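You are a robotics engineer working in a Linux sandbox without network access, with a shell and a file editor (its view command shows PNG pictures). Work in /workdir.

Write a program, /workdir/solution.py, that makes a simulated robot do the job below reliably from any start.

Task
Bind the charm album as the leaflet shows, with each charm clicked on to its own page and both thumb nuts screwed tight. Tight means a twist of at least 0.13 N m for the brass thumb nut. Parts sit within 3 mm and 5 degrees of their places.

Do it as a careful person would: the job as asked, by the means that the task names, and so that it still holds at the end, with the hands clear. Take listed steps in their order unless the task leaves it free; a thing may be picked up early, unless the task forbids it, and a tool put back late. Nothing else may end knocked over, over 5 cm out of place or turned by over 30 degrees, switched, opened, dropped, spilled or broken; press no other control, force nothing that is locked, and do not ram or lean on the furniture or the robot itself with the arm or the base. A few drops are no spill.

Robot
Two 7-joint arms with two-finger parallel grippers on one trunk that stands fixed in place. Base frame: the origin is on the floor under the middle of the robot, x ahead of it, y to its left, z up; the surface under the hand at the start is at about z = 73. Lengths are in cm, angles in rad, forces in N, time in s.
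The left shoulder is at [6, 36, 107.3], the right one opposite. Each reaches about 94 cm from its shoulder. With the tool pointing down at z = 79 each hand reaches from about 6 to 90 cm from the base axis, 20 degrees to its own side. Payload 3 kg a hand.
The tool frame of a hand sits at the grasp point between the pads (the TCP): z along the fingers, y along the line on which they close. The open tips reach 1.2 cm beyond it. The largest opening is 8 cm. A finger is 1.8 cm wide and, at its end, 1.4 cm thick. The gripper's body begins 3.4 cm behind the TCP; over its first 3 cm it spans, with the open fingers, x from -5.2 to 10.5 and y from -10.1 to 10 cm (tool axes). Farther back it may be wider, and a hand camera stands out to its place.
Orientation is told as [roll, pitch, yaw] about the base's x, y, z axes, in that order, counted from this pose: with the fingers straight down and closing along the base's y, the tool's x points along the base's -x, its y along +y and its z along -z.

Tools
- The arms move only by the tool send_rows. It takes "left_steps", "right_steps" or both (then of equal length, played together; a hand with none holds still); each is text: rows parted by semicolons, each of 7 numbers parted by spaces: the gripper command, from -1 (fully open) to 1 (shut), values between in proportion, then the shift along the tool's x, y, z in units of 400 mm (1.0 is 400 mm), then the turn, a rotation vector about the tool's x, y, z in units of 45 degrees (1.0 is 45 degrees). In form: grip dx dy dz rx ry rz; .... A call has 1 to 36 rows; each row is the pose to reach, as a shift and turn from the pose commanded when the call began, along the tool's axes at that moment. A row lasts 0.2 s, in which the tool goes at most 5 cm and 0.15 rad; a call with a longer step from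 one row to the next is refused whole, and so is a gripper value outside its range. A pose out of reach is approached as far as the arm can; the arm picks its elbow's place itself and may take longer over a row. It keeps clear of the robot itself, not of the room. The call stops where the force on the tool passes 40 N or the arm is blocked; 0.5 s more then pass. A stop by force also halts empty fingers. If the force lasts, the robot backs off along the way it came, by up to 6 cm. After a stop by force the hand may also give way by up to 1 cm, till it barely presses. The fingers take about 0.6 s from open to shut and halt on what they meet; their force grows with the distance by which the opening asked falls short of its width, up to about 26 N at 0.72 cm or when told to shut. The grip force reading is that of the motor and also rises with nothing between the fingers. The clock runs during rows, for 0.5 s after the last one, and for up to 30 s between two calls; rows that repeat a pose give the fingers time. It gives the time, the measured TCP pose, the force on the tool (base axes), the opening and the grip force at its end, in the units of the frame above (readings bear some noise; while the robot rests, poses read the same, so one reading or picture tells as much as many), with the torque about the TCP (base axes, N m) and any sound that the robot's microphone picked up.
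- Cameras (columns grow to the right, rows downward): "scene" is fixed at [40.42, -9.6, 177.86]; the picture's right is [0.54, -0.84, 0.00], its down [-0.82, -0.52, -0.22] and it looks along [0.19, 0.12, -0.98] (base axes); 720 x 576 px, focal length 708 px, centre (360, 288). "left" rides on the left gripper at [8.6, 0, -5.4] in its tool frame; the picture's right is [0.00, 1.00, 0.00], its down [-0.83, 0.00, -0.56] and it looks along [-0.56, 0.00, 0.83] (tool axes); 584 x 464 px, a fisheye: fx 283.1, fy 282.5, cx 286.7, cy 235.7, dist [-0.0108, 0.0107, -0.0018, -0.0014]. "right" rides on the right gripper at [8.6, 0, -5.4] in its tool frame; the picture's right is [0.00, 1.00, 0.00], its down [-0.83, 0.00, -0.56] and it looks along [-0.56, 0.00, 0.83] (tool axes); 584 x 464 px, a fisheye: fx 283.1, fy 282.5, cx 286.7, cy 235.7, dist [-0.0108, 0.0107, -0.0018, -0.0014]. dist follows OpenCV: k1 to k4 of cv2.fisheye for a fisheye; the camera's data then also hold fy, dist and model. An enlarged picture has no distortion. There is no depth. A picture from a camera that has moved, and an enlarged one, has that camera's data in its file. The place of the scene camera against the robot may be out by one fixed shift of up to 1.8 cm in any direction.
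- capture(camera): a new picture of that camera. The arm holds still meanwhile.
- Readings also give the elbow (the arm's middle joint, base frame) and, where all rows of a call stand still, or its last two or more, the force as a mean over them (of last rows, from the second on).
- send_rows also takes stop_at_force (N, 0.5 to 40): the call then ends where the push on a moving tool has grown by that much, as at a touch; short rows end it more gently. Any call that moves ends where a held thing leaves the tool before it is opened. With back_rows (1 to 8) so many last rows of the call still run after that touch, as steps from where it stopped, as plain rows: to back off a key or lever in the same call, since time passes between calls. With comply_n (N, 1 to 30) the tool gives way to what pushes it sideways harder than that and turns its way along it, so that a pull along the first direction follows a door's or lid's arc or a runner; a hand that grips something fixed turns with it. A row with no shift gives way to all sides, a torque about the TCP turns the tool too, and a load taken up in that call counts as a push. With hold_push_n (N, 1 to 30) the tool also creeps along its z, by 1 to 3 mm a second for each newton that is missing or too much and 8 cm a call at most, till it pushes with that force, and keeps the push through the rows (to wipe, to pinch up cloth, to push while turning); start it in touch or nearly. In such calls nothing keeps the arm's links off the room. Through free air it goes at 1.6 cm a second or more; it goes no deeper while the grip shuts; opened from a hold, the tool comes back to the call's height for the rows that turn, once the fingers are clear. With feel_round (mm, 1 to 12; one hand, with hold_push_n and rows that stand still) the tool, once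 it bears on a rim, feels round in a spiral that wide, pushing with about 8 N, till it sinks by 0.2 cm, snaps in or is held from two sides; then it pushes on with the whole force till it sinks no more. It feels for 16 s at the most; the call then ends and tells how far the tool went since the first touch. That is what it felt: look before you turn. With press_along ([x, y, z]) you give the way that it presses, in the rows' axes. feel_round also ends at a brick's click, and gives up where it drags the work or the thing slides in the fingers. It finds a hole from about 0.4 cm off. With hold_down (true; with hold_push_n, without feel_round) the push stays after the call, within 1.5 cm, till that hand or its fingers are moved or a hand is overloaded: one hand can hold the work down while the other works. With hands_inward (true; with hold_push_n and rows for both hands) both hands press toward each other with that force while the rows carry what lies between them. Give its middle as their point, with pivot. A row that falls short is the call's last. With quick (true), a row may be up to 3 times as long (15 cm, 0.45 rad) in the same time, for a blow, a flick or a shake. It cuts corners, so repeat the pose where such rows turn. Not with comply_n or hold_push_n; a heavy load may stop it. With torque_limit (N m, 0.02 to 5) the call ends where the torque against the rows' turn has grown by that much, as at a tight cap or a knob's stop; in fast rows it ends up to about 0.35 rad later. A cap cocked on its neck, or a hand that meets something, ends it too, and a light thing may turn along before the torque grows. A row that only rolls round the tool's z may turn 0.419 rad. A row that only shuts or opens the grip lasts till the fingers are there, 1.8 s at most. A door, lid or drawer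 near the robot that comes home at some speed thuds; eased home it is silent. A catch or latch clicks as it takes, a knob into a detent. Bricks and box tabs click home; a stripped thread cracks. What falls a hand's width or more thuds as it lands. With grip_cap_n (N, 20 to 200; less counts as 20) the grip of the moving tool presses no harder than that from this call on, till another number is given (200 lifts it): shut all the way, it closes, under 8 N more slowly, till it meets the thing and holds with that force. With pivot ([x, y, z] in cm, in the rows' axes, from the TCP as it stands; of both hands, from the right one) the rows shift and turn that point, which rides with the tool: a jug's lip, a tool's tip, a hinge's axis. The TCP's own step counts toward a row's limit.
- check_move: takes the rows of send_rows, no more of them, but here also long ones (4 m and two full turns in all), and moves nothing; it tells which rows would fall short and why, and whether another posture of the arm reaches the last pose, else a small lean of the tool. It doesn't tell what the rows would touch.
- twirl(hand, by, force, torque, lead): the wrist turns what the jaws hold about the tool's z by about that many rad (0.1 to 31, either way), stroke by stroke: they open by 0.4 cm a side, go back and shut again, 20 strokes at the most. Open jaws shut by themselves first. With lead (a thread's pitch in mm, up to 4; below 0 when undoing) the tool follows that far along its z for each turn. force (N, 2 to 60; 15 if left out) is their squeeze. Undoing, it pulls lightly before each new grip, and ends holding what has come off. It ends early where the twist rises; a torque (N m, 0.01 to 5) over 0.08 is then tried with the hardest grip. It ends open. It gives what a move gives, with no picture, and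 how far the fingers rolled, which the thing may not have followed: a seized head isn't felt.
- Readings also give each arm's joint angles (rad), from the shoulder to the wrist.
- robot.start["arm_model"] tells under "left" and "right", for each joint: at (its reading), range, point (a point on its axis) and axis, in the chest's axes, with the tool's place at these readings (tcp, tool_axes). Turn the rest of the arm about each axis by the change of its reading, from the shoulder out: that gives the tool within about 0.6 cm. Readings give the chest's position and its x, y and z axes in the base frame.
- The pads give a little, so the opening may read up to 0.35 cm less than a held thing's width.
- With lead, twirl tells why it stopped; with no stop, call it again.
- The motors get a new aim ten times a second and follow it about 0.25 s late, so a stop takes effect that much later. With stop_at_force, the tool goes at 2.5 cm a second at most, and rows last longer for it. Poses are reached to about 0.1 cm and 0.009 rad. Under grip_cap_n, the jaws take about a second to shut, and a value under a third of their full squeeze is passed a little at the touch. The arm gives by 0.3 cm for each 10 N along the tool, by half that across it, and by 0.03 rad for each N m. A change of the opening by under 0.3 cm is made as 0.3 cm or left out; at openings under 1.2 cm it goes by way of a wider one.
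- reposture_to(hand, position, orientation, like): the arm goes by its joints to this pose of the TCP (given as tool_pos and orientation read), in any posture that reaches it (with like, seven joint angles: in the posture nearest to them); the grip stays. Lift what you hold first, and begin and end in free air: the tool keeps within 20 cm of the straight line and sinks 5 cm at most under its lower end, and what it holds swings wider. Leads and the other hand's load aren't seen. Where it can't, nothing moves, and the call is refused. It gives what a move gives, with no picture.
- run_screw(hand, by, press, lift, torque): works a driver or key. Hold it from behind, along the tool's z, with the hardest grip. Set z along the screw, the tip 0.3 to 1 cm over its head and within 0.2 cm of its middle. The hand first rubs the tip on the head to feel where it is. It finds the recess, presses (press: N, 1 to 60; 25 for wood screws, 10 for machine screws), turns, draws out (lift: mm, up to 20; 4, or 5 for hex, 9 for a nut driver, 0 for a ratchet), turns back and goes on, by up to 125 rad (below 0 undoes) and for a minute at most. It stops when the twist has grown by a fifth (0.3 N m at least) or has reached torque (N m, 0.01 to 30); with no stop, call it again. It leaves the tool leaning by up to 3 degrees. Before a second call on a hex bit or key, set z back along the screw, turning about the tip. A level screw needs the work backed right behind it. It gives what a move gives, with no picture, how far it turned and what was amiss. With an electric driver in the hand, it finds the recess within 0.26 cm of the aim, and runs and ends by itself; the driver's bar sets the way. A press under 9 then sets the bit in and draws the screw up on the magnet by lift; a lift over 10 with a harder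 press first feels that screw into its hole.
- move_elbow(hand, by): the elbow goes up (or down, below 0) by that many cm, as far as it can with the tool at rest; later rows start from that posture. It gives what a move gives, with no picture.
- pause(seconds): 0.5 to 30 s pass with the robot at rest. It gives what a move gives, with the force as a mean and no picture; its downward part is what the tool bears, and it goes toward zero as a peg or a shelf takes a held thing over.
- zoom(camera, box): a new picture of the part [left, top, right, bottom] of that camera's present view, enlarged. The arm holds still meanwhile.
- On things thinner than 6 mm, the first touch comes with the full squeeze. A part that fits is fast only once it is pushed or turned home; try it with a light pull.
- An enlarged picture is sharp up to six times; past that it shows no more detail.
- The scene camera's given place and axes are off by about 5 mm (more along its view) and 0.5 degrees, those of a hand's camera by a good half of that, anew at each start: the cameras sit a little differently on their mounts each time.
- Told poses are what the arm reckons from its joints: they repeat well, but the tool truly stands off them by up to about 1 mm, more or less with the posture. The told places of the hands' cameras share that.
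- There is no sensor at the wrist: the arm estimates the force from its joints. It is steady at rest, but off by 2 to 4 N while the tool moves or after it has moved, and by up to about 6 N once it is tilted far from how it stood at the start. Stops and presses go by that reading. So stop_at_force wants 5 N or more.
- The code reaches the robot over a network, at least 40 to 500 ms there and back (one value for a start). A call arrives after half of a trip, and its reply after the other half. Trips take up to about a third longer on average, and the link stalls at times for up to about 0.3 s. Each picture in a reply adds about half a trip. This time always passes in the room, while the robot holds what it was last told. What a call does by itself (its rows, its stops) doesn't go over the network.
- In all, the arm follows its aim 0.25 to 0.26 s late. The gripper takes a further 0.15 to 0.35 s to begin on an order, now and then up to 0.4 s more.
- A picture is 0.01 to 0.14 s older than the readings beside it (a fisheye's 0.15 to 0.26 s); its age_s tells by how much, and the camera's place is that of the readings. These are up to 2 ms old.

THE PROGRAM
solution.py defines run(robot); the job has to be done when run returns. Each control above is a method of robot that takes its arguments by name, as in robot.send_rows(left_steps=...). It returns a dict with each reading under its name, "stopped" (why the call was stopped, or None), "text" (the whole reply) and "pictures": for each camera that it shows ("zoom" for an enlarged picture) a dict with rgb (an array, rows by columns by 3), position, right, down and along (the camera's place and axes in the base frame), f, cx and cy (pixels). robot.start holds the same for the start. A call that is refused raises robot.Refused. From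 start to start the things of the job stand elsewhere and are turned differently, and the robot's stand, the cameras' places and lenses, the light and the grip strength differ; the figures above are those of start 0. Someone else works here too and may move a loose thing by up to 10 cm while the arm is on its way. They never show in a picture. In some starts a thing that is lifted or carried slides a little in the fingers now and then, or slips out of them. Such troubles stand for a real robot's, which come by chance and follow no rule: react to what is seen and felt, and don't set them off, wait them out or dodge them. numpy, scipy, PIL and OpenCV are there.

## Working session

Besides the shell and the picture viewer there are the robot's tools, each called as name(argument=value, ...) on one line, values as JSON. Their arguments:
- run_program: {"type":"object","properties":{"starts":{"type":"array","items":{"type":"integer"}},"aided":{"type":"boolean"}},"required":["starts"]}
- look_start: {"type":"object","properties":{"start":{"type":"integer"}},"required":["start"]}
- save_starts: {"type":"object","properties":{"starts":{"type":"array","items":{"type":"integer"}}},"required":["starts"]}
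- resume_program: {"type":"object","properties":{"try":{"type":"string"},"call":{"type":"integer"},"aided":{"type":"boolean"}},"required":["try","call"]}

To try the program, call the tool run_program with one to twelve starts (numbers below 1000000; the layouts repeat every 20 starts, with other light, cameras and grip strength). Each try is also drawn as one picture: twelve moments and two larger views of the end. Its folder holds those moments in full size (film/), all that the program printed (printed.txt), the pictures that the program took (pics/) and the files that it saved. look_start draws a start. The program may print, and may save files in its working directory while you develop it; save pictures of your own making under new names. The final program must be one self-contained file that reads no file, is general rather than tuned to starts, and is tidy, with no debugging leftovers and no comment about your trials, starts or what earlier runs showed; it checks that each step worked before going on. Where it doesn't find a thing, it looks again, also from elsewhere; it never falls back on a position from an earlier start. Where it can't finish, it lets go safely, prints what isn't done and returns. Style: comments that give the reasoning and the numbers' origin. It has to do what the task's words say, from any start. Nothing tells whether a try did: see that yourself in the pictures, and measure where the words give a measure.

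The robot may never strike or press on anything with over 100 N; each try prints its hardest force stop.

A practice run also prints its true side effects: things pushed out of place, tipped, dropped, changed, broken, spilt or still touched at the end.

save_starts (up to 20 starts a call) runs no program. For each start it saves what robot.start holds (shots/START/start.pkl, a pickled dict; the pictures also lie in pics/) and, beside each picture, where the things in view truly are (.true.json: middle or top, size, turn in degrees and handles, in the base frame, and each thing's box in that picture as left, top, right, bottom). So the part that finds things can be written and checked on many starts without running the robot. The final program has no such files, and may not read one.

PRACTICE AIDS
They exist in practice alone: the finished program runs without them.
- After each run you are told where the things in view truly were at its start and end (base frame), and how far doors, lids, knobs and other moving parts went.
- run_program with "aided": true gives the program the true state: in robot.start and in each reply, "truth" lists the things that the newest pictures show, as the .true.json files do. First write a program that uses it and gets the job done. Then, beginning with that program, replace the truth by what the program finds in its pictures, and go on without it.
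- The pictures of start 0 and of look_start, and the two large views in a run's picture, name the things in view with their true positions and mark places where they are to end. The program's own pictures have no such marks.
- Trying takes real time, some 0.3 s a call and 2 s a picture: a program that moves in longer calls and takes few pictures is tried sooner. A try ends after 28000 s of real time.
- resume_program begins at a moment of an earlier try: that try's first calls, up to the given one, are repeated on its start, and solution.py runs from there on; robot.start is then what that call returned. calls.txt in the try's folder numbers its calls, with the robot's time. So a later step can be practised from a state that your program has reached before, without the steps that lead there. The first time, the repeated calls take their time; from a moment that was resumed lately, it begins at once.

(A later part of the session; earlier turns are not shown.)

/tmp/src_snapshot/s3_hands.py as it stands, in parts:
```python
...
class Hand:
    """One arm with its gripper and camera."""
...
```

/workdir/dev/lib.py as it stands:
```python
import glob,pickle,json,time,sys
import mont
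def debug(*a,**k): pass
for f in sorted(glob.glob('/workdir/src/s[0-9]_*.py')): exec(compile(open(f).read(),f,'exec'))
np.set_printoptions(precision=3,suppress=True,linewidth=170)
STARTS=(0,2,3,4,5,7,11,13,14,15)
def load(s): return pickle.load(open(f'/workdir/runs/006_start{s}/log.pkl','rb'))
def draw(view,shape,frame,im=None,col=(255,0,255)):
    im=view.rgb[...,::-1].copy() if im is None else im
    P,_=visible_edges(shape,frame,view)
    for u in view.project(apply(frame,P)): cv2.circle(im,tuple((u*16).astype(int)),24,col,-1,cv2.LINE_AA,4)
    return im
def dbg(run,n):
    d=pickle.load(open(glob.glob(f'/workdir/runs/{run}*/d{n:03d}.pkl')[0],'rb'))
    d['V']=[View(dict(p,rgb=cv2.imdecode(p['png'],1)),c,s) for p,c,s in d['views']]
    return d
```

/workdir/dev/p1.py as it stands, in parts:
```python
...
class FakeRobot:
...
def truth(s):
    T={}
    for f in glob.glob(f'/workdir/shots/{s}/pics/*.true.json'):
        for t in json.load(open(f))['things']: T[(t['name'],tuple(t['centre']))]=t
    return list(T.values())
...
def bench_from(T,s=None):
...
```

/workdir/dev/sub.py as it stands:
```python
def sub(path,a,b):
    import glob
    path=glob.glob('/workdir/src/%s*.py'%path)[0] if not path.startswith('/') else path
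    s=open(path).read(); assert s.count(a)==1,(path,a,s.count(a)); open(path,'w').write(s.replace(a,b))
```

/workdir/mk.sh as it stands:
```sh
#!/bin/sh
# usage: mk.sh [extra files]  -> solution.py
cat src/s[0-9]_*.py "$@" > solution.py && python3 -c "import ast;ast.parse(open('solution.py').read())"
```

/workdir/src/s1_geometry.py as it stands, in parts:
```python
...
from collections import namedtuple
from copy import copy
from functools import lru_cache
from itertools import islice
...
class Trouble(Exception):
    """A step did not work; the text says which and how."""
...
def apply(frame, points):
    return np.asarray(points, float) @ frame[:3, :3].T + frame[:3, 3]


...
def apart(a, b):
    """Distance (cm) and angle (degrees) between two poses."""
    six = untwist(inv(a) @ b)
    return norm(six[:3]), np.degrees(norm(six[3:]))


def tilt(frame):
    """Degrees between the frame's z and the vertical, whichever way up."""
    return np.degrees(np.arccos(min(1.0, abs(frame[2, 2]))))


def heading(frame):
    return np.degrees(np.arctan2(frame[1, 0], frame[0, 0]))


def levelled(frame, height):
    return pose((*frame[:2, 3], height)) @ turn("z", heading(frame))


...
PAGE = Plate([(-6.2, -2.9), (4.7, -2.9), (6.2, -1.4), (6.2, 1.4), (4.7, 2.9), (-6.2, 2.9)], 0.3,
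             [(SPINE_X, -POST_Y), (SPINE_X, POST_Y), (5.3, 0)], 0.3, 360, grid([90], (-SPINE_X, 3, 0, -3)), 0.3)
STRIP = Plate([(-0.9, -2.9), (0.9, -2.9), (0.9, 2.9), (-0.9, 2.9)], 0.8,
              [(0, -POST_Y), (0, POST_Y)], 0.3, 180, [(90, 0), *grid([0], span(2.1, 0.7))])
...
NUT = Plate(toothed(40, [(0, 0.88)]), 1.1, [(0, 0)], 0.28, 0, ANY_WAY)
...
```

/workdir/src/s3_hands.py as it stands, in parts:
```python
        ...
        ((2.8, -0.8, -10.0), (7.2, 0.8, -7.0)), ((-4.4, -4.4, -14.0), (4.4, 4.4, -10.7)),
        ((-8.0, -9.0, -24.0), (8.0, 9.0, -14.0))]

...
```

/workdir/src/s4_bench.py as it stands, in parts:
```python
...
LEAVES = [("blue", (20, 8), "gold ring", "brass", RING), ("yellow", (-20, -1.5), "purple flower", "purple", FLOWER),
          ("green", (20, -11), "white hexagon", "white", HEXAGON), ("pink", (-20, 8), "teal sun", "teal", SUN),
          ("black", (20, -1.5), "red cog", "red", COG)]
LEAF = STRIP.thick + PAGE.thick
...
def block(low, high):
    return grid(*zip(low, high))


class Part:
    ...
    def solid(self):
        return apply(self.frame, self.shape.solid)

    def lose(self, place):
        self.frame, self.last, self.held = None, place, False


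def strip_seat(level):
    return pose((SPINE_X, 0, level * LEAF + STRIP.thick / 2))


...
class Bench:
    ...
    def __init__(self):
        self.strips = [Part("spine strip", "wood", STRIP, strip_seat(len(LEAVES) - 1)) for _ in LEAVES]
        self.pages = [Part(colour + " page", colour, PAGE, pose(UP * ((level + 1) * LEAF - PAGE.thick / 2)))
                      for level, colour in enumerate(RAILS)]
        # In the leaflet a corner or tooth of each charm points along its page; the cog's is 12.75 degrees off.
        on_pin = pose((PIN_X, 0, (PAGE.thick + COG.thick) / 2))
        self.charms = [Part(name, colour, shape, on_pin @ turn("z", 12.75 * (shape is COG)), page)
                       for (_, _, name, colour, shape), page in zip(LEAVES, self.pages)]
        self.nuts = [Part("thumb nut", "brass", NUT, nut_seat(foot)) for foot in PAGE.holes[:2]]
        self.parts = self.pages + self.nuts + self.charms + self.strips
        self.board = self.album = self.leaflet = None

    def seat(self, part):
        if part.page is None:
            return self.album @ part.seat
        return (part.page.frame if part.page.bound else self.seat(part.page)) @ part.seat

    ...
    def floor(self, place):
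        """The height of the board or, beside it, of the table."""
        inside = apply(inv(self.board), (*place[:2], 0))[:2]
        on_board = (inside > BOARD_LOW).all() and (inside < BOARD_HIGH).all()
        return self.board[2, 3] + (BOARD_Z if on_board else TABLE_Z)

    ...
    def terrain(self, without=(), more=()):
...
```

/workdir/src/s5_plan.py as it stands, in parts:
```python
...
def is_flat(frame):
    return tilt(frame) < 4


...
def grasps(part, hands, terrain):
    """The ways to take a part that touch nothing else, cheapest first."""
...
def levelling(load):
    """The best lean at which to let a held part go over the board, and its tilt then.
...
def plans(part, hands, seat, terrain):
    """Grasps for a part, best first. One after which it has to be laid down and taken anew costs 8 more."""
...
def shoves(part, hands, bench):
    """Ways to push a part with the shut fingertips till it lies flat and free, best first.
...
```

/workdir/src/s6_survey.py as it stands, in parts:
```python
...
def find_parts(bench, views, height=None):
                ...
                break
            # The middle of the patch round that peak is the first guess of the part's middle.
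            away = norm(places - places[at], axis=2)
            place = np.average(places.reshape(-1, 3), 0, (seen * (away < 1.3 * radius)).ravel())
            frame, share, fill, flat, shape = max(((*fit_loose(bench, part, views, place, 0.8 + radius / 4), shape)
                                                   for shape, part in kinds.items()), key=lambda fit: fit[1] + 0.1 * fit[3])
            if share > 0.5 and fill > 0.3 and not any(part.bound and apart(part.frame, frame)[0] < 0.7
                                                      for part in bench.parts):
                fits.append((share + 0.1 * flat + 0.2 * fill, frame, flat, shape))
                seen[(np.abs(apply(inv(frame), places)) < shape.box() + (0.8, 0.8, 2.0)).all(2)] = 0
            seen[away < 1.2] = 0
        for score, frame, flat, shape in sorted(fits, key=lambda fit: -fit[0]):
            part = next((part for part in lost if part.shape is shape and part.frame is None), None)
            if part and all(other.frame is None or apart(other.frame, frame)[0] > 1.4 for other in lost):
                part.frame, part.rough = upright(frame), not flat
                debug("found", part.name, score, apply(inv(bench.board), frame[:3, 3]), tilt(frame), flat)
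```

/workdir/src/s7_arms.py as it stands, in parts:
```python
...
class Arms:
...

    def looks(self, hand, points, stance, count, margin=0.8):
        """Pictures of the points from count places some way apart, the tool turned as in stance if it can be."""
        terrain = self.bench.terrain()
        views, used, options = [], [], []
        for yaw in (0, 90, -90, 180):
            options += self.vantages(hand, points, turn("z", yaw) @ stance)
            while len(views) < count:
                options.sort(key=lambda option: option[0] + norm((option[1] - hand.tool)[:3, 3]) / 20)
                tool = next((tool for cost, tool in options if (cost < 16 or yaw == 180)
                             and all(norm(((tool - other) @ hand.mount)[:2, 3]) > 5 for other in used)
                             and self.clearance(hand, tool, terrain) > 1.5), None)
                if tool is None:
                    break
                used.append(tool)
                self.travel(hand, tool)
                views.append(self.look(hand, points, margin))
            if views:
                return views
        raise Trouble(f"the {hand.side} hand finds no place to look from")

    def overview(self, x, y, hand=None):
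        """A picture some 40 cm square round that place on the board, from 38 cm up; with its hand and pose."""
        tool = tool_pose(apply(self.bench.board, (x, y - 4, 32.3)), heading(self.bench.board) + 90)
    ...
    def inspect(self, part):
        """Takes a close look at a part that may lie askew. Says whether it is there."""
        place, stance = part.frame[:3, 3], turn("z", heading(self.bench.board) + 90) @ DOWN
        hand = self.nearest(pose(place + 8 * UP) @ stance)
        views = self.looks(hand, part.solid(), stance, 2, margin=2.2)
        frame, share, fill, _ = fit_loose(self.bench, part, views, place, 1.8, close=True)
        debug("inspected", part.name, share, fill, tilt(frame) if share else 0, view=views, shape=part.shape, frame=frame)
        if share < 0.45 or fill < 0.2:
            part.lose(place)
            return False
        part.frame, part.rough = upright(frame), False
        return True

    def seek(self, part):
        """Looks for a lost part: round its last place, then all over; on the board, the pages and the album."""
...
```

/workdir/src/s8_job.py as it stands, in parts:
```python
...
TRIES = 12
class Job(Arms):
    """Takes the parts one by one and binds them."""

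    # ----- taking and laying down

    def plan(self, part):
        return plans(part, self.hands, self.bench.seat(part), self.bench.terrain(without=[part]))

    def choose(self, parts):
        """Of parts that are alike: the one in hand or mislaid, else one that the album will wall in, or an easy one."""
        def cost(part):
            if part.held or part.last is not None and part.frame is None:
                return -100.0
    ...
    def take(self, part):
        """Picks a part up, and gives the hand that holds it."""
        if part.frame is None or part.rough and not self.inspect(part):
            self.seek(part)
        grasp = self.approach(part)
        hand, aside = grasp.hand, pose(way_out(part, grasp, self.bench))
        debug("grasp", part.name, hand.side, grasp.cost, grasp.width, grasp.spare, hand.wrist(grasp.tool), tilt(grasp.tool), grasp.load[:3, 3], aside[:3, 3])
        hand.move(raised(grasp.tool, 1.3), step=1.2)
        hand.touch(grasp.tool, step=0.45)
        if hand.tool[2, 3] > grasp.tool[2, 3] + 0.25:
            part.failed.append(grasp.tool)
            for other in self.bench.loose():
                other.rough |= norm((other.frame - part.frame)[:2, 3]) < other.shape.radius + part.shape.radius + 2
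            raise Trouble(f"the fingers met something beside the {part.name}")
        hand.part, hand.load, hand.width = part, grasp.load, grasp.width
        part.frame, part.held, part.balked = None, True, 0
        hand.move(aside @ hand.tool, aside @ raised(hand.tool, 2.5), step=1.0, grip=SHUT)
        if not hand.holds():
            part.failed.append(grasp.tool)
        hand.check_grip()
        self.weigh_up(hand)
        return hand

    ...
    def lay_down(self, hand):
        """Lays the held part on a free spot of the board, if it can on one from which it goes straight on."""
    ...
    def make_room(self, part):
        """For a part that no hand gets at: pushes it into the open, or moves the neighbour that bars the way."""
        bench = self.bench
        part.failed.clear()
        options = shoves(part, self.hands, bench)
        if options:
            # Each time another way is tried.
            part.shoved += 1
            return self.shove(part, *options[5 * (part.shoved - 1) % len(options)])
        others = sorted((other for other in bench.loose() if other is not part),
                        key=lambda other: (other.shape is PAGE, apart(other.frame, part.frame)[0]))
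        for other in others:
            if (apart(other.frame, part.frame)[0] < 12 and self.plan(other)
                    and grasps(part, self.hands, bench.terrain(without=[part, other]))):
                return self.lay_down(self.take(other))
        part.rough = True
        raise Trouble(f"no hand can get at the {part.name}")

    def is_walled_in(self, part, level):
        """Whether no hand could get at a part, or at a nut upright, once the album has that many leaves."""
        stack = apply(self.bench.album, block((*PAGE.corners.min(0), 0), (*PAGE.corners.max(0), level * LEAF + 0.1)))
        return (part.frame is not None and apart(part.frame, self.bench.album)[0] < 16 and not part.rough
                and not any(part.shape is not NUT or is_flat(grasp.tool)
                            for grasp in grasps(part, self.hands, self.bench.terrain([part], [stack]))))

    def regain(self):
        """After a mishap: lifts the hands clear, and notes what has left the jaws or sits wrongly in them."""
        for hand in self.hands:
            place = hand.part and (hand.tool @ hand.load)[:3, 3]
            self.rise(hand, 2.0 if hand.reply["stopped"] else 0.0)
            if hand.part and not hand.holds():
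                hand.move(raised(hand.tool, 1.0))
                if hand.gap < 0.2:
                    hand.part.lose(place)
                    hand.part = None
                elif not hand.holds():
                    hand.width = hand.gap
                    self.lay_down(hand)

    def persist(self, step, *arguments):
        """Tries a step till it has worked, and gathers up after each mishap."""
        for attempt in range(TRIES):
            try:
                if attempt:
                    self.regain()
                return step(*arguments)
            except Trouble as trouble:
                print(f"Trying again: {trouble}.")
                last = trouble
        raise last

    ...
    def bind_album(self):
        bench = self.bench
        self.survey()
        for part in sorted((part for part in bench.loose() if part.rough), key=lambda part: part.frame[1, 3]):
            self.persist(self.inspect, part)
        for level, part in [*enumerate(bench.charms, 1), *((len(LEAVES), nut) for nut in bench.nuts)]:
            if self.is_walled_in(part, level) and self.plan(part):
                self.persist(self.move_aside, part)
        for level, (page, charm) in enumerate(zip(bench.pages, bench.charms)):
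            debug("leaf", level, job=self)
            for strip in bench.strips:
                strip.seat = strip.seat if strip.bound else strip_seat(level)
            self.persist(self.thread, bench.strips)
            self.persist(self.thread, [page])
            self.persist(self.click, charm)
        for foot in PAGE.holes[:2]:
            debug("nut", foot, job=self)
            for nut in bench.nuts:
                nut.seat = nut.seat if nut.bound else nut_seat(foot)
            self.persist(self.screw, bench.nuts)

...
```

```bash
cd /workdir/dev; cat p1.py; cat mock.py
```

```text
from lib import *
class FakeRobot:
    def __init__(s,start): s.start=start
SH={'strip':STRIP,'tag':PAGE,'album':PAGE,'ring':RING,'flower':FLOWER,'hexagon':HEXAGON,'sun':SUN,'cog':COG,'thumb':NUT}
def truth(s):
    T={}
    for f in glob.glob(f'/workdir/shots/{s}/pics/*.true.json'):
        for t in json.load(open(f))['things']: T[(t['name'],tuple(t['centre']))]=t
    return list(T.values())
LF=pickle.load(open('/workdir/dev/leaflets.pkl','rb'))
def bench_from(T,s=None):
    ref={'black':(0,-20),'blue':(9.5,-20),'green':(-9.5,-20),'yellow':(0,20),'pink':(9.5,20)}
    t=[t for t in T if t['name'].split()[0] in ref][0]; bx,by=np.array(t['centre'][:2])-ref[t['name'].split()[0]]
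    b=Bench(); B=pose((bx+1.5,by,74.7))@turn('z',-90)
    for t in T:
        sh=SH[t['name'].split()[1]]; c=list(t['centre'])
        p=[p for p in b.parts if p.shape is sh and p.frame is None and (sh is not PAGE or p.colour==t['name'].split()[0])][0]
        if sh is PAGE: c[2]=75.15
        elif t['tilt']==0 and c[2]>74.4: c[2]=74.1+sh.thick/2
        p.frame=pose(c)@turn('z',t['yaw']+(12.75 if sh is COG else 0)); p.tilt=t['tilt']
        if 0<t['tilt']<180:
            q=apply(inv(B),c); d=[(q[0]-40,(1,0)),(-40-q[0],(-1,0)),(q[1]-13.35,(0,1)),(-17.65-q[1],(0,-1))]
            o=B[:3,:3]@[*max(d)[1],0]; p.frame=twist(np.r_[c,np.cross(UP,o)*np.radians(t['tilt'])])@turn('z',t['yaw'])
    b.board=B; b.album=B.copy(); b.leaflet=B@(pose((0,16,-1.3)) if s is None else LF[s])
    return b

if __name__=='__main__':
  for s in map(int,sys.argv[1:]):
    st=pickle.load(open(f'/workdir/shots/{s}/start.pkl','rb')); H=[Hand(FakeRobot(st),h) for h in ('left','right')]
    b=bench_from(truth(s),s); out=[]; t0=time.time()
    full=apply(b.album,block((-6.2,-2.9,0),(6.2,2.9,STACK+.1)))
    shut=[p.name for p in b.strips+b.charms+b.nuts if p.frame is not None and apart(p.frame,b.album)[0]<16 and not grasps(p,H,b.terrain([p],[full]))]
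    order=[x for lv in range(5) for x in ((b.strips,lv),([b.pages[lv]],lv),([b.charms[lv]],lv))]+[([n],0) for n in b.nuts]
    for group,lv in order:
        best=None
        group=[p for p in group if not p.bound and p.frame is not None]
        if not group: continue
        for p in group:
            if p.shape is STRIP: p.seat=strip_seat(lv)
            seat=b.seat(p); ter=b.terrain([p]); P=plans(p,H,seat,ter)
            if P:
                c=P[0].cost+min(12,apart(p.frame,b.album)[0])
                if best is None or c<best[0]: best=(c,P[0],p,seat,ter)
        name=p.name.split()[0]
        if best is None: out.append(name+':NONE'); p.bound=True; p.frame=seat; continue
        _,g,p,seat,ter=best
        w=placing(p,g.hand,g.load,g.width,seat,ter)
        lean=round(np.degrees(np.arcsin(-g.tool[2,0])))
        out.append(f"{name[:3]}:{g.hand.side[0]}{g.cost:.0f}"+(f"/l{lean}" if lean else '')+('/ROLL' if abs(g.tool[2,1])>.05 else '')+(f"/s{g.spare}" if g.spare<.7 else '')+('/SIDE' if p.shape is STRIP and g.width<5 else '')+(f"/h{w[2]:.1f}" if w and w[2]>0 else '')+('' if w else '/REST'))
        p.bound=True; p.frame=seat
    print(s,' '.join(out),round(time.time()-t0),'SHUT',shut,flush=True)
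"""Kinematic mock with a painter's renderer, for logic tests only."""
from p1 import *
import lib,os,traceback
RGB={'wood':(196,160,112),'brass':(205,160,60),'purple':(130,95,165),'white':(235,235,232),'teal':(60,150,150),'red':(165,40,35),'blue':(75,125,185),'yellow':(225,180,50),'green':(105,145,70),'pink':(235,165,170),'black':(58,55,52)}
GREY=(120,126,132)
class Mock:
    class Refused(Exception): pass
    def __init__(s,n,seed=0,slip=0.0,slide=0.0,tele=False,frames=None):
        s.start=pickle.load(open(f'/workdir/shots/{n}/start.pkl','rb')); s.w=bench_from(truth(n),n); s.rng=np.random.default_rng(seed)
        for p,f in zip(s.w.parts,pickle.load(open('frames.pkl','rb')).get(n,[])):
            if p.shape is not PAGE: p.frame=f if tilt(f)>5 else levelled(f,s.w.floor(f[:3,3])+p.shape.thick/2)
        for p in s.w.parts:
            if p.frame is None:
                while True:
                    f=s.w.board@pose((s.rng.uniform(-36,36),s.rng.uniform(-14,10),BOARD_Z+p.shape.thick/2)); t=s.w.terrain()
                    if t.sunk(apply(f,at_height(polar(3.5,np.arange(0,360,15)))),t.wide)<0 and t.sunk(apply(f,STILL),t.wide)<0: p.frame=f; break
        s.H={h:Hand(s,h) for h in('left','right')}; s.t=0; s.slip,s.slide,s.tele=slip,slide,tele; s.events=[]; s.calls=0; s.ter=None; s.heard=None
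        for h in s.H.values(): h.gap=8.; h.turned=0
    def ev(s,*a): s.events.append(a); print('      MOCK',round(s.t),*a)
    def terrain(s):
        if s.ter is None:
            s.ter=s.w.terrain(); s.ter.thin=cv2.erode(s.ter.heights,np.ones((3,3),np.uint8))
            full=s.w.jig_solids; s.w.jig_solids=lambda:full()[:-2]; s.ter.low=cv2.erode(s.w.terrain().heights,np.ones((3,3),np.uint8)); del s.w.jig_solids
        return s.ter
    def reply(s,stopped=None,**k):
        r=dict(time=s.t,stopped=stopped,text='',**k)
        if s.heard: r['heard']=s.heard; s.heard=None
        for n,h in s.H.items():
            r[n+'_tool_pos']=list(h.tool[:3,3]); r[n+'_orientation']=list(Rotation.from_matrix((h.tool@DOWN)[:3,:3]).as_euler('xyz')); r[n+'_finger_gap']=h.gap
            r[n+'_joint angles']=[0]*6+[np.radians(h.sign*h.wrist(h.tool.copy())[1]-45)]; r[n+'_wrist_force']=[0,0,0]
        return r
    def on_posts(s,p,f):
        q=apply(inv(s.w.album)@f,at_height(p.shape.holes[:2]))[:,:2]
        return max(norm(PAGE.holes[:2]-x,axis=1).min() for x in q)
    def drop(s,h,wild=False):
        p=h.part; f=h.tool@h.load; h.part=None; w=s.w; low=apply(f,p.shape.solid)[:,2].min()-w.album[2,3]
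        if getattr(p,'snapped',False): p.frame=f; p.bound=True
        elif p.page is None and s.on_posts(p,f)<.2 and low<POST_HEIGHT+.1:
            p.frame=levelled(f,f[2,3] if p.shape is NUT else w.album[2,3]+w.stack()+p.shape.thick/2); p.bound=p.shape is not NUT
        else:
            if wild: f=pose((*s.rng.normal(0,1.2,2),0))@f@turn('z',s.rng.normal(0,25))
            f=levelled(f,0); t=s.terrain()
            for k in range(60):
                c=t.cells(apply(f,p.shape.solid)); z=t.heights[c[:,0],c[:,1]]
                if z.max()-np.percentile(z,35)<.05: break
                f=pose((*s.rng.normal(0,.2+k/20,2),0))@f
            p.frame=raised(f,z.max()+p.shape.thick/2)
            if not wild and low+w.album[2,3]-z.max()>1: s.ev('HIGH DROP',p.name)
        s.ter=None; return p
    def jaws(s,h,gap):
        if h.part:
            if gap>h.gap+.1: s.drop(h); h.gap=gap
            return
        if gap<h.gap:
            for p in s.w.parts:
                if p.frame is None: continue
                q=apply(inv(h.tool),p.solid()); m=(abs(q[:,0])<.9)&(q[:,2]<1.2)&(q[:,2]>-.6)&(abs(q[:,1])<h.gap/2+.1)
                if m.sum()>2 and np.ptp(q[m,1])>max(gap,.5):
                    if p.bound: s.ev('TOOK BOUND',p.name); p.bound=False
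                    h.part=p; h.load=pose((0,-(q[m,1].max()+q[m,1].min())/2,0))@inv(h.tool)@p.frame; h.gap=np.ptp(q[m,1])-.08; p.frame=None; s.ter=None; return
        h.gap=gap
    def blocked(s,h,tool):
        t=s.terrain()
        d=max(t.sunk(apply(tool,finger_skin(h.gap+.1)),t.thin),t.sunk(apply(tool,skin(tuple(BODY),.8)),t.thin),t.sunk(apply(tool,skin(tuple(finger_roots(round(h.gap,1))),.4)),t.thin))
        if d>.05: return 'hand'
        if h.part:
            p=h.part; f=tool@h.load; P=apply(f,p.shape.solid); low=P[:,2].min()-s.w.album[2,3]
            if p.page and p.page.frame is not None and norm((f-p.page.frame@p.seat)[:2,3])<.13:
                return 'seat' if f[2,3]<(p.page.frame@p.seat)[2,3] else None
            e=9 if p.page else s.on_posts(p,f)
            if e<.5:
                if low<POST_HEIGHT and e>.12: return 'tips'
                if p.shape is NUT: return 'seat' if low<POST_HEIGHT-NUT_ENTRY else None
                return 'seat' if low<s.w.stack() else None
            if t.sunk(P,t.thin)>.02: return 'part'
    def send_rows(s,left_steps=None,right_steps=None,stop_at_force=None):
        h=s.H['left' if left_steps else 'right']; rows=np.array([r.split() for r in (left_steps or right_steps).split(';')],float); s.calls+=1
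        assert len(rows)<=36 and abs(rows[:,0]).max()<=1.0001
        T=[h.tool]+[h.tool@twist(r[1:]*np.repeat([40,np.pi/4],3)) for r in rows]; s.t+=.75
        for a,b in zip(T,T[1:]):
            d,an=apart(a,b)
            if d>5.001 or np.radians(an)>.1501: raise s.Refused(f'long row {d} {an}')
        for r,a,b in zip(rows,T,T[1:]):
            s.t+=.2; g=(1-r[0])*4
            if abs(g-h.gap)>.05 and not(h.part and g<h.gap): s.jaws(h,g); s.t+=.6*(apart(a,b)[0]<1e-3)
            if h.stretch(b)>72.5 or abs(h.wrist(b.copy())[1])>164: s.ev('OUT OF REACH',round(h.stretch(b),1),round(h.wrist(b.copy())[1]))
            d=apart(a,b)[0]; n=int(d/(.04 if stop_at_force else .8))+1; six=untwist(inv(a)@b); was=s.blocked(h,a)
            for k in range(1,n+1):
                t=a@twist(six*k/n); why=s.blocked(h,t)
                if why=='hand' and h.gap<.1 and not h.part and abs(t[2,3]-h.tool[2,3])<1e-3:
                    for p in s.w.loose():
                        if norm((p.frame-t)[:2,3])<p.shape.radius+2 and s.w.terrain([p]).sunk(apply(t,finger_skin(0)),s.w.terrain([p]).heights)<0:
                            f=pose((T[-1]-t)[:3,3])@levelled(p.frame,0); p.frame=raised(f,s.w.floor(f[:3,3])+p.shape.thick/2); s.ter=None; s.ev('pushed',p.name); why=s.blocked(h,t); break
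                if why and not(was and t[2,3]>=h.tool[2,3]-1e-3):
                    s.t+=.5
                    if why=='seat' and h.part.page and (stop_at_force or 0)>15: h.part.snapped=True; s.heard='snap'
                    if not stop_at_force or why=='hand': s.ev('HIT',why,h.part and h.part.name,apply(inv(s.w.board),t[:3,3]).round(1),stop_at_force)
                    return s.reply('force')
                h.tool=t
            if s.tele:
                for p in s.w.loose():
                    if norm(p.frame[:3,3]-h.tool[:3,3])<8 and s.tele:
                        f0=p.frame; p.frame=None; t=s.w.terrain()
                        for k in range(300):
                            f=levelled(pose((*polar(s.rng.uniform(5,10),[s.rng.uniform(0,360)])[0],0))@f0@turn('z',s.rng.normal(0,30)),s.w.board[2,3]+BOARD_Z+p.shape.thick/2)
                            if t.sunk(apply(f,p.shape.solid*(1.3,1.3,1))+UP*.05,t.wide)<0 and s.w.bears(p.shape,f): f0=f; break
                        p.frame=f0; s.ter=None; s.tele=False; s.ev('teleport',p.name)
            if h.part and d>.9:
                if s.rng.random()<s.slip: p=s.drop(h,True); h.gap=0; s.ev('slip',p.name,apply(inv(s.w.board),p.frame[:3,3]).round(1)); return s.reply('left the tool')
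                if s.rng.random()<s.slide: h.load=twist(np.r_[s.rng.normal(0,.2),0,.1,0,s.rng.normal(0,.06),0])@h.load; s.ev('slide',h.part.name)
        return s.reply()
    def twirl(s,hand,by,force,torque,lead):
        h=s.H[hand]; s.calls+=1
        if h.part: h.nut=s.drop(h)
        n=h.nut; left=(n.frame[2,3]-.55-s.w.album[2,3]-s.w.stack())/.075*2*np.pi; a=min(by,left); n.frame=raised(n.frame,-a*.075/2/np.pi); s.ter=None
        h.tool=raised(h.tool,-a*lead/20/np.pi); h.gap=2.8; s.t+=3.4*a; n.bound=a<by
        return s.reply('tight' if a<by else None,**{'fingers rolled':a,'strokes':4})
    def render(s,h,lens,size):
        C=h.tool@h.mount; im=np.full((size[1],size[0],3),(165,172,168),np.uint8); eye=C[:3,3]; items=[]; w=s.w
        def poly(P,col):
            if 'dist' in lens: P=np.vstack([np.linspace(a,b,8,endpoint=False) for a,b in zip(P,np.roll(P,-1,0))])
            Q=apply(inv(C),P)
            if (Q[:,2]<.3).any():
                if (Q[:,2]<.3).all(): return
                o=[]
                for a,b in zip(Q,np.roll(Q,-1,0)):
                    if a[2]>=.3: o.append(a)
                    if (a[2]-.3)*(b[2]-.3)<0: o.append(a+(b-a)*(.3-a[2])/(b[2]-a[2]))
                Q=np.array(o)
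            cv2.fillPoly(im,[np.clip(pixels(lens,Q)*16,-4e5,4e5).astype(np.int32)],tuple(int(c) for c in col),cv2.LINE_AA,4)
        def prism(f,cs,half,col,holes=(),bore=.3):
            e=apply(inv(f),eye); sg=1 if e[2]>0 else -1; col=np.array(col)
            for a,b in zip(cs,np.roll(cs,-1,0)):
                if np.cross(np.r_[b-a,0],np.r_[e[:2]-a,0])[2]<0: poly(apply(f,[(*a,-half),(*b,-half),(*b,half),(*a,half)]),col*.72)
            poly(apply(f,at_height(cs,sg*half)),col)
            for o in holes: poly(apply(f,at_height(o+polar(bore,np.arange(0,360,20)),sg*half)),col*.35)
        def box(f,lo,hi,col): lo,hi=np.array(lo,float),np.array(hi,float); prism(f@pose((0,0,(lo[2]+hi[2])/2)),block(lo[:2],hi[:2])[[0,2,3,1]],(hi[2]-lo[2])/2,col)
        box(w.board,(*BOARD_LOW,TABLE_Z),(*BOARD_HIGH,BOARD_Z),GREY)
        L=w.leaflet@turn('x',60); box(L,(-21.2,0,-.05),(21.2,30.3,0),(235,232,220))
        for x in(-20.2,-12.1,-4,8.1,20.3): box(L,(x-.04,0,0),(x+.04,28,.001),(90,90,90))
        for y in(.7,9.4): box(L,(-20.2,y-.04,0),(20.3,y+.04,.001),(90,90,90))
        for r in RAILS.values(): items.append((w.board[2,3]+.2,lambda r=r:box(w.board@r,(-5.5,-2.5,-1),(5.5,2.5,-.15),(150,150,150))))
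        items.append((w.board[2,3]-.1,lambda:prism(raised(w.album,-.15),PAGE.corners,.15,(130,75,50))))
        parts=[(p,p.frame) for p in w.parts if p.frame is not None]+[(x.part,x.tool@x.load) for x in s.H.values() if x.part]
        for p,f in parts: items.append((f[2,3]+p.shape.thick/2,lambda p=p,f=f:prism(f,p.shape.corners,p.shape.thick/2,RGB[p.colour],p.shape.holes)))
        for o in PAGE.holes[:2]:
            for z in np.arange(.1,POST_HEIGHT,.15): items.append((w.album[2,3]+z+.1,lambda o=o,z=z:prism(w.album@pose((*o,min(z+.075,POST_HEIGHT-.075))),polar(.25 if z<6.1 else .15,np.arange(0,360,20)),.075,(250,210,110))))
        for lo,hi in finger_ends(h.gap)+finger_roots(h.gap): items.append((h.tool[2,3]-lo[2]-1.1,lambda lo=lo,hi=hi:box(h.tool,lo,hi,(35,35,38))))
        for _,f in sorted(items,key=lambda i:i[0]): f()
        im=np.clip(cv2.GaussianBlur(im,(0,0),.8)+s.rng.normal(0,2,im.shape),0,255).astype(np.uint8)
        return dict(lens,rgb=im,position=C[:3,3],right=C[:3,0],down=C[:3,1],along=C[:3,2])
    def capture(s,camera):
        h=s.H[camera]; s.t+=.3; return dict(pictures={camera:s.render(h,{k:h.lens[k] for k in('f','fy','cx','cy','dist')},(584,464))})
    def zoom(s,camera,box):
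        h=s.H[camera]; s.t+=.3; L=h.lens; l,t,r,b=box; assert r>l and b>t
        e=np.array([(x,y) for x in(l,(l+r)/2,r) for y in(t,(t+b)/2,b)],float); d=(e-(L['cx'],L['cy']))/L['f']; a=norm(d,axis=1,keepdims=True)+1e-9; q=d/a*np.tan(np.minimum(a,1.25))
        m=(q.max(0)+q.min(0))/2; f=584/np.ptp(q,axis=0).max()
        return dict(pictures={'zoom':s.render(h,dict(f=f,cx=292-f*m[0],cy=292-f*m[1]),(584,584))})
def trial(n,seed=0,verbose=True,**k):
    m=Mock(n,seed,**k); lib.Arms.calibrate=lambda self,hand,page:(setattr(page,'frame',levelled(page.frame,75.15)),True)[1]
    def dbgp(*a,view=None,shape=None,frame=None,**x):
        if verbose: print('%4d'%m.t,*[round(float(x),2) if isinstance(x,(float,np.floating)) else np.round(x,2) if isinstance(x,(tuple,np.ndarray)) else x for x in a])
        if view is not None and verbose>1:
            vs=view if isinstance(view,list) else [view]; cv2.imwrite('/tmp/m_%04d_%s.jpg'%(m.t,a[0]),np.hstack([draw(v,shape,frame) if frame is not None else v.rgb[...,::-1] for v in vs]))
    lib.debug=dbgp; lib.change=lambda a,b:untwist(inv(a)@b)*(1,1,1,57.3,57.3,57.3); t0=time.process_time()
    try: lib.run(m)
    except Exception: traceback.print_exc(file=sys.stdout)
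    print('== start',n,'seed',seed,'robot time',round(m.t),'calls',m.calls,'cpu',round(time.process_time()-t0),'unbound',[p.name for p in m.w.parts if not p.bound],[e[0] for e in m.events],flush=True)
if __name__=='__main__':
    a=dict(x.split('=') for x in sys.argv[1:] if '=' in x)
    for n in [int(x) for x in sys.argv[1:] if '=' not in x]: trial(n,int(a.get('seed',0)),int(a.get('v',0)),slip=float(a.get('slip',0)),slide=float(a.get('slide',0)),tele=int(a.get('tele',0)))
```

```bash
cd /workdir/dev; python3 - <<'EOF'
from p1 import *
F=pickle.load(open('frames.pkl','rb'))
for s in (2,3):
    b=bench_from(truth(s),s); print(s,'leaflet',(inv(b.board)@b.leaflet)[:3,3].round(1),heading(inv(b.board)@b.leaflet))
    for p,f in zip(b.parts,F[s]):
        print(' ',p.name,None if p.frame is None else (apply(inv(b.board),p.frame[:3,3]).round(1),p.tilt),'| fit',apply(inv(b.board),f[:3,3]).round(1),round(tilt(f)))
EOF
ls ../shots/3/pics
```

```text
2 leaflet [-5.3 15.9 -1.3] 2.096378147906402
  blue page (array([20. ,  8. ,  0.5]), 0) | fit [20.   8.1  0.4] 0
  yellow page (array([-20. ,  -1.5,   0.5]), 0) | fit [-19.9  -1.6   0.4] 0
  green page (array([ 20. , -11. ,   0.5]), 0) | fit [ 20.1 -10.9   0.4] 0
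  pink page (array([-20. ,   8. ,   0.5]), 0) | fit [-20.    7.9   0.4] 0
  black page (array([20. , -1.5,  0.5]), 0) | fit [20.1 -1.4  0.4] 0
  thumb nut (array([  7.2, -12.1,  -0.1]), 0) | fit [-0.3  6.1 -0.1] 0
  thumb nut None | fit [  7.3 -12.1  -0.1] 0
  gold ring (array([-41.1,  -8.4,  -0.6]), 90) | fit [-41.1  -8.4  -0.9] 90
  purple flower (array([ 22.4, -18.5,  -0.5]), 90) | fit [ 22.5 -18.5  -0.5] 90
  white hexagon (array([-35.3, -15.9,  -0.2]), 0) | fit [-35.3 -16.   -0.3] 0
  teal sun (array([-30.8, -11.6,  -0.2]), 0) | fit [-30.8 -11.7  -0.3] 0
  red cog (array([26.3, 13.2, -0.2]), 0) | fit [26.4 13.3 -0.3] 0
  spine strip (array([-38. ,  -2.9,  -0.2]), 0) | fit [-15.7 -17.1  -0.3] 0
  spine strip (array([-5. ,  8.5, -0.2]), 0) | fit [-35.4  12.3  -0.3] 0
  spine strip (array([-35.3,  12.4,  -0.2]), 0) | fit [-38.   -3.1  -0.3] 0
  spine strip (array([-15.8, -17. ,  -0.2]), 0) | fit [-5.   8.6 -0.3] 0
  spine strip (array([ -6.9, -16.8,  -0.2]), 0) | fit [ -6.7 -16.8  -0.3] 0
3 leaflet [-9.1 17.7 -1.3] 6.375724791287499
  blue page (array([20. ,  8. ,  0.5]), 0) | fit [20.   8.   0.4] 0
  yellow page (array([-20. ,  -1.5,   0.5]), 0) | fit [-20.   -1.5   0.4] 0
  green page (array([ 20. , -11. ,   0.5]), 0) | fit [ 20.  -11.    0.4] 0
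  pink page (array([-20. ,   8. ,   0.5]), 0) | fit [-20.    8.    0.4] 0
  black page (array([20. , -1.5,  0.5]), 0) | fit [20.  -1.5  0.4] 0
  thumb nut (array([-15.8, -12.8,  -0.1]), 0) | fit [ 5.  11.4 -0.1] 0
  thumb nut None | fit [-15.7 -12.8  -0.1] 0
  gold ring (array([-35.2,  -6.4,  -0.2]), 0) | fit [-35.1  -6.5  -0.3] 0
  purple flower (array([ 32.9, -10.6,  -0.2]), 0) | fit [ 32.9 -10.6  -0.3] 0
  white hexagon (array([-28.9,  10.7,  -0.2]), 0) | fit [-28.8  10.7  -0.3] 0
  teal sun (array([-11.7,   8.1,  -0.2]), 0) | fit [-11.6   8.1  -0.3] 0
  red cog (array([ 0.9, 10. , -0.2]), 0) | fit [ 0.9  9.9 -0.3] 0
  spine strip (array([-34.9, -16.9,  -0.2]), 0) | fit [-34.8 -16.9  -0.3] 0
  spine strip (array([-5.6, 10.2, -0.2]), 0) | fit [ -8.7 -10.7  -0.3] 0
  spine strip (array([-11.1, -18.5,  -0.6]), 22) | fit [-30.5  -8.4  -0.3] 0
  spine strip (array([-30.6,  -8.4,  -0.2]), 0) | fit [-11.1 -18.6  -0.6] 22
  spine strip (array([ -8.8, -10.7,  -0.2]), 0) | fit [-5.6 10.1 -0.3] 0
000_left.json
000_left.png
000_left.true.json
000_right.json
000_right.png
000_right.true.json
000_scene.json
000_scene.png
000_scene.true.json
```

```bash
cd /workdir; python3 - <<'EOF'
import cv2,numpy as np,glob
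ims=[]
for s in (2,3):
    f=glob.glob(f'shots/{s}/pics/*scene.png')[0]; ims.append(cv2.resize(cv2.imread(f),None,fx=1.3,fy=1.3,interpolation=cv2.INTER_CUBIC))
cv2.imwrite('v/a.png',np.hstack(ims))
EOF
```

```text
(no output)
```

View /workdir/v/a.png

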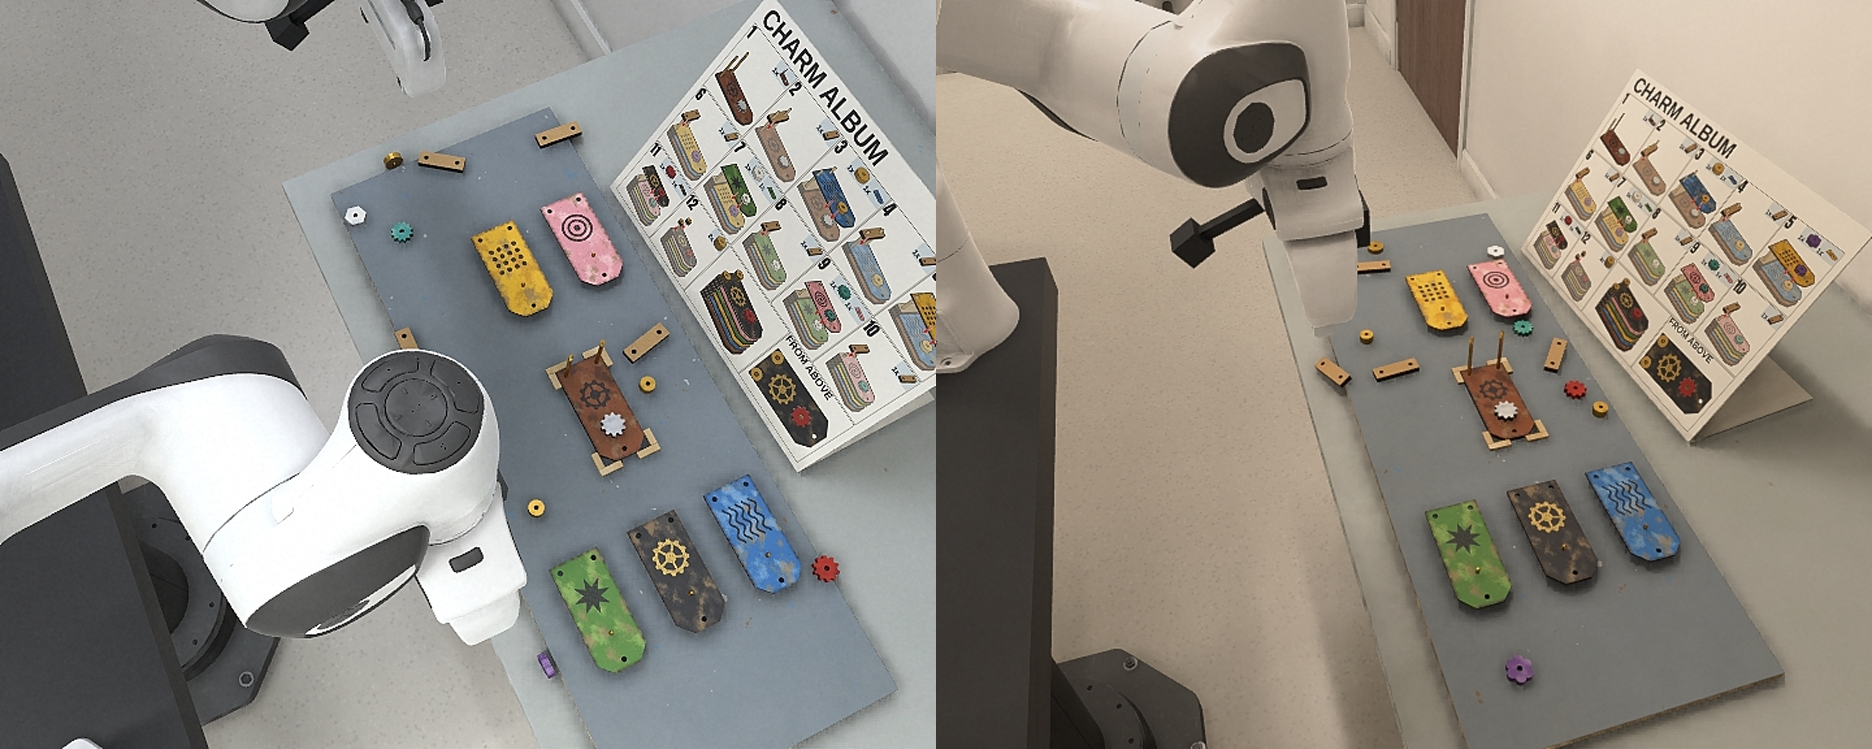

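```bash
cd /workdir; grep -h inspected runs/015*/printed.txt; cd dev; python3 - <<'EOF'
from p1 import *
F=pickle.load(open('frames.pkl','rb'))
s=2
st=pickle.load(open(f'/workdir/shots/{s}/start.pkl','rb')); H=[Hand(FakeRobot(st),h) for h in ('left','right')]
b=bench_from(truth(s),s)
for p,f in zip(b.parts,F[s]):
    if p.shape is not PAGE: p.frame=f if tilt(f)>5 else levelled(f,b.floor(f[:3,3])+p.shape.thick/2)
p=[q for q in b.strips if norm(apply(inv(b.board),q.frame[:3,3])[:2]-(-5,8.6))<1][0]
for lv in (0,2,4,5):
    stack=apply(b.album, block((*PAGE.corners.min(0), 0), (*PAGE.corners.max(0), lv*LEAF + 0.1)))
    t=b.terrain([p],[stack]); G=grasps(p,H,t); p.seat=strip_seat(min(lv,4))
    print(lv,len(G),[(g.hand.side,round(g.cost,1),g.width.round(1),round(tilt(g.tool)),levelling(g.load),round((inv(g.load)@g.hand.mount)[2,3],1)) for g in G[:5]],[round(g.cost,1) for g in plans(p,H,b.seat(p),t)[:3]], len(shoves(p,H,b)))
EOF
```

```text
  51 d001 inspected spine strip 0.79 0.93 13.22
  59 d002 inspected spine strip 0.84 0.82 0.0
 226 d039 inspected spine strip 0.53 0.82 15.78
  47 d001 inspected spine strip 0.99 0.93 0.0
0 1 [('right', np.float64(8.4), np.float64(1.8), 10, (10, np.float64(8.537736462515939e-07)), np.float64(7.8))] [np.float64(11.9)] 4
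2 1 [('right', np.float64(8.4), np.float64(1.8), 10, (10, np.float64(8.537736462515939e-07)), np.float64(7.8))] [np.float64(9.1)] 4
4 1 [('right', np.float64(8.4), np.float64(1.8), 10, (10, np.float64(8.537736462515939e-07)), np.float64(7.8))] [np.float64(8.5)] 4
5 0 [] [] 4
```

```bash
cd /workdir/dev; python3 - <<'EOF'
from sub import sub
sub('s3','''        ((-8.0, -9.0, -24.0), (8.0, 9.0, -14.0))]''','''        ((-7.5, -4.5, -24.0), (7.5, 4.5, -14.0)), ((-4.5, -8.5, -24.0), (4.5, 8.5, -14.0))]''')
sub('s1','''from copy import copy
''','''from contextlib import suppress
from copy import copy
''')
sub('s8','''        return (part.frame is not None and apart(part.frame, self.bench.album)[0] < 16 and not part.rough
                and not any(part.shape is not NUT or is_flat(grasp.tool)
                            for grasp in grasps(part, self.hands, self.bench.terrain([part], [stack]))))
''','''        if part.frame is None or apart(part.frame, self.bench.album)[0] > 16:
            return False
        terrain = self.bench.terrain([part] + self.bench.pages[:level], [stack])
        return not any(part.shape is not NUT or is_flat(grasp.tool) for grasp in grasps(part, self.hands, terrain))
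''')
sub('s8','''        for level, part in [*enumerate(bench.charms, 1), *((len(LEAVES), nut) for nut in bench.nuts)]:
            if self.is_walled_in(part, level) and self.plan(part):
                self.persist(self.move_aside, part)
''','''        for level, part in [*enumerate(bench.charms, 1), *((len(LEAVES), part) for part in bench.nuts + bench.strips)]:
            # Such a strip is simply used first. If a part can't be moved now, it may be once others are gone.
            if self.is_walled_in(part, level) and not (part.shape is STRIP and self.plan(part)):
                with suppress(Trouble):
                    self.persist(self.move_aside, part, tries=3)
''')
sub('s8','''    def persist(self, step, *arguments):
        """Tries a step till it has worked, and gathers up after each mishap."""
        for attempt in range(TRIES):
            try:
                if attempt:
                    self.regain()
                return step(*arguments)
''','''    def persist(self, step, *arguments, tries=None):
        """Tries a step till it has worked, and gathers up after each mishap."""
        for _ in range(tries or TRIES):
            try:
                if self.upset:
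                    self.regain()
                    self.upset = False
                return step(*arguments)
''')
sub('s8','''                last = trouble
''','''                last, self.upset = trouble, True
''')
sub('s8','''    """Takes the parts one by one and binds them."""
''','''    """Takes the parts one by one and binds them."""

    upset = False
''')
sub('s8','''        if part.frame is None or part.rough and not self.inspect(part):
            self.seek(part)
        grasp''','''        for hand in self.hands:
            if hand.part:
                self.lay_down(hand)
        if part.frame is None or part.rough and not self.inspect(part):
            self.seek(part)
        grasp''')
sub('s8','''        part.rough = True
        raise Trouble(f"no hand can get at the {part.name}")
''','''        # It may be no part at all but a piece of the leaflet, so the search starts afresh.
        bench.doubted.append(part.frame[:3, 3])
        part.lose(None)
        raise Trouble(f"no hand can get at the {part.name}")
''')
sub('s4','''        self.board = self.album = self.leaflet = None
''','''        self.board = self.album = self.leaflet = None
        # Places where something seemed to be a part, but a close look or a try to take it came to nothing.
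        self.doubted = []
''')
sub('s6','''                fits.append((share + 0.1 * flat + 0.2 * fill, frame, flat, shape))
''','''                doubted = any(norm(frame[:3, 3] - place) < 2 for place in bench.doubted)
                fits.append((share + 0.1 * flat + 0.2 * fill - 0.4 * doubted, frame, flat, shape))
''')
sub('s7','''            part.lose(place)
            return False
''','''            self.bench.doubted.append(place)
            part.lose(place)
            return False
''')
sub('s7','''        views = self.looks(hand, part.solid(), stance, 2, margin=2.2)
''','''        views = self.looks(hand, part.solid(), stance, 2, margin=2.2, needed=False)
''')
sub('s7','''    def looks(self, hand, points, stance, count, margin=0.8):''','''    def looks(self, hand, points, stance, count, margin=0.8, needed=True):''')
sub('s7','''            if views:
                return views
        raise Trouble(f"the {hand.side} hand finds no place to look from")
''','''            if views:
                break
        if needed and not views:
            raise Trouble(f"the {hand.side} hand finds no place to look from")
        return views
''')
EOF
cd ..; ./mk.sh exp/dbg.py; cd dev; (timeout 560 python3 mock.py 3 17 v=1 > /tmp/m1.txt 2>&1 &  timeout 560 python3 mock.py 2 15 v=1 > /tmp/m2.txt 2>&1; wait); cat /tmp/m1.txt /tmp/m2.txt | grep -E "==|Trying|lay|shove|MOCK|Giving|Error|File"
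```

```text
  64 lay down red cog [ 0.  -8.  -0.2] 0.16
  88 lay down thumb nut [10.    5.5  -0.05] 0.24
Trying again: no hand can get at the white hexagon.
 522 lay down black page [  4.   -14.    -0.45] 0.17
Trying again: the black page has to be taken anew to go on the album.
== start 3 seed 0 robot time 945 calls 242 cpu 69 unbound [] []
  52 lay down thumb nut [ 0.   -6.5  -0.05] 0.25
  68 lay down thumb nut [ 0.    7.   -0.05] 0.28
 537 lay down thumb nut [-0.   -9.5  -0.05] 0.31
Trying again: the thumb nut has to be taken anew to go on the album.
 552 lay down thumb nut [ 8.    7.   -0.05] 0.12
Trying again: the thumb nut has to be taken anew to go on the album.
== start 17 seed 0 robot time 904 calls 238 cpu 71 unbound [] []
  72 lay down thumb nut [ 2.    7.   -0.05] 0.34
  78 shove spine strip right [[-7.87  5.75  0.75]
      MOCK 84 pushed spine strip
      MOCK 85 pushed spine strip
      MOCK 85 HIT hand None [-5.7  7.9  0.7] 7
 106 lay down spine strip [ 0.  -9.5 -0.2] 0.03
 178 lay down gold ring [-6.  -8.  -0.2] 29.55
Trying again: the gold ring has to be taken anew to go on the album.
 285 lay down purple flower [  2.  -12.5  -0.2] 19.36
Trying again: the purple flower has to be taken anew to go on the album.
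Trying again: the spine strip has shifted in the fingers.
 440 lay down spine strip [ 2.  -9.5 -0.2] 13.76
Trying again: the spine strip has to be taken anew to go on the album.
 650 lay down thumb nut [10.    5.5  -0.05] 0.21
Trying again: the thumb nut has to be taken anew to go on the album.
== start 2 seed 0 robot time 1002 calls 274 cpu 73 unbound [] ['pushed', 'pushed', 'HIT']
  71 lay down thumb nut [ 0.    7.   -0.05] 0.28
 527 lay down thumb nut [-10.     7.    -0.05] 0.21
Trying again: the thumb nut has to be taken anew to go on the album.
== start 15 seed 0 robot time 883 calls 229 cpu 76 unbound [] []
```

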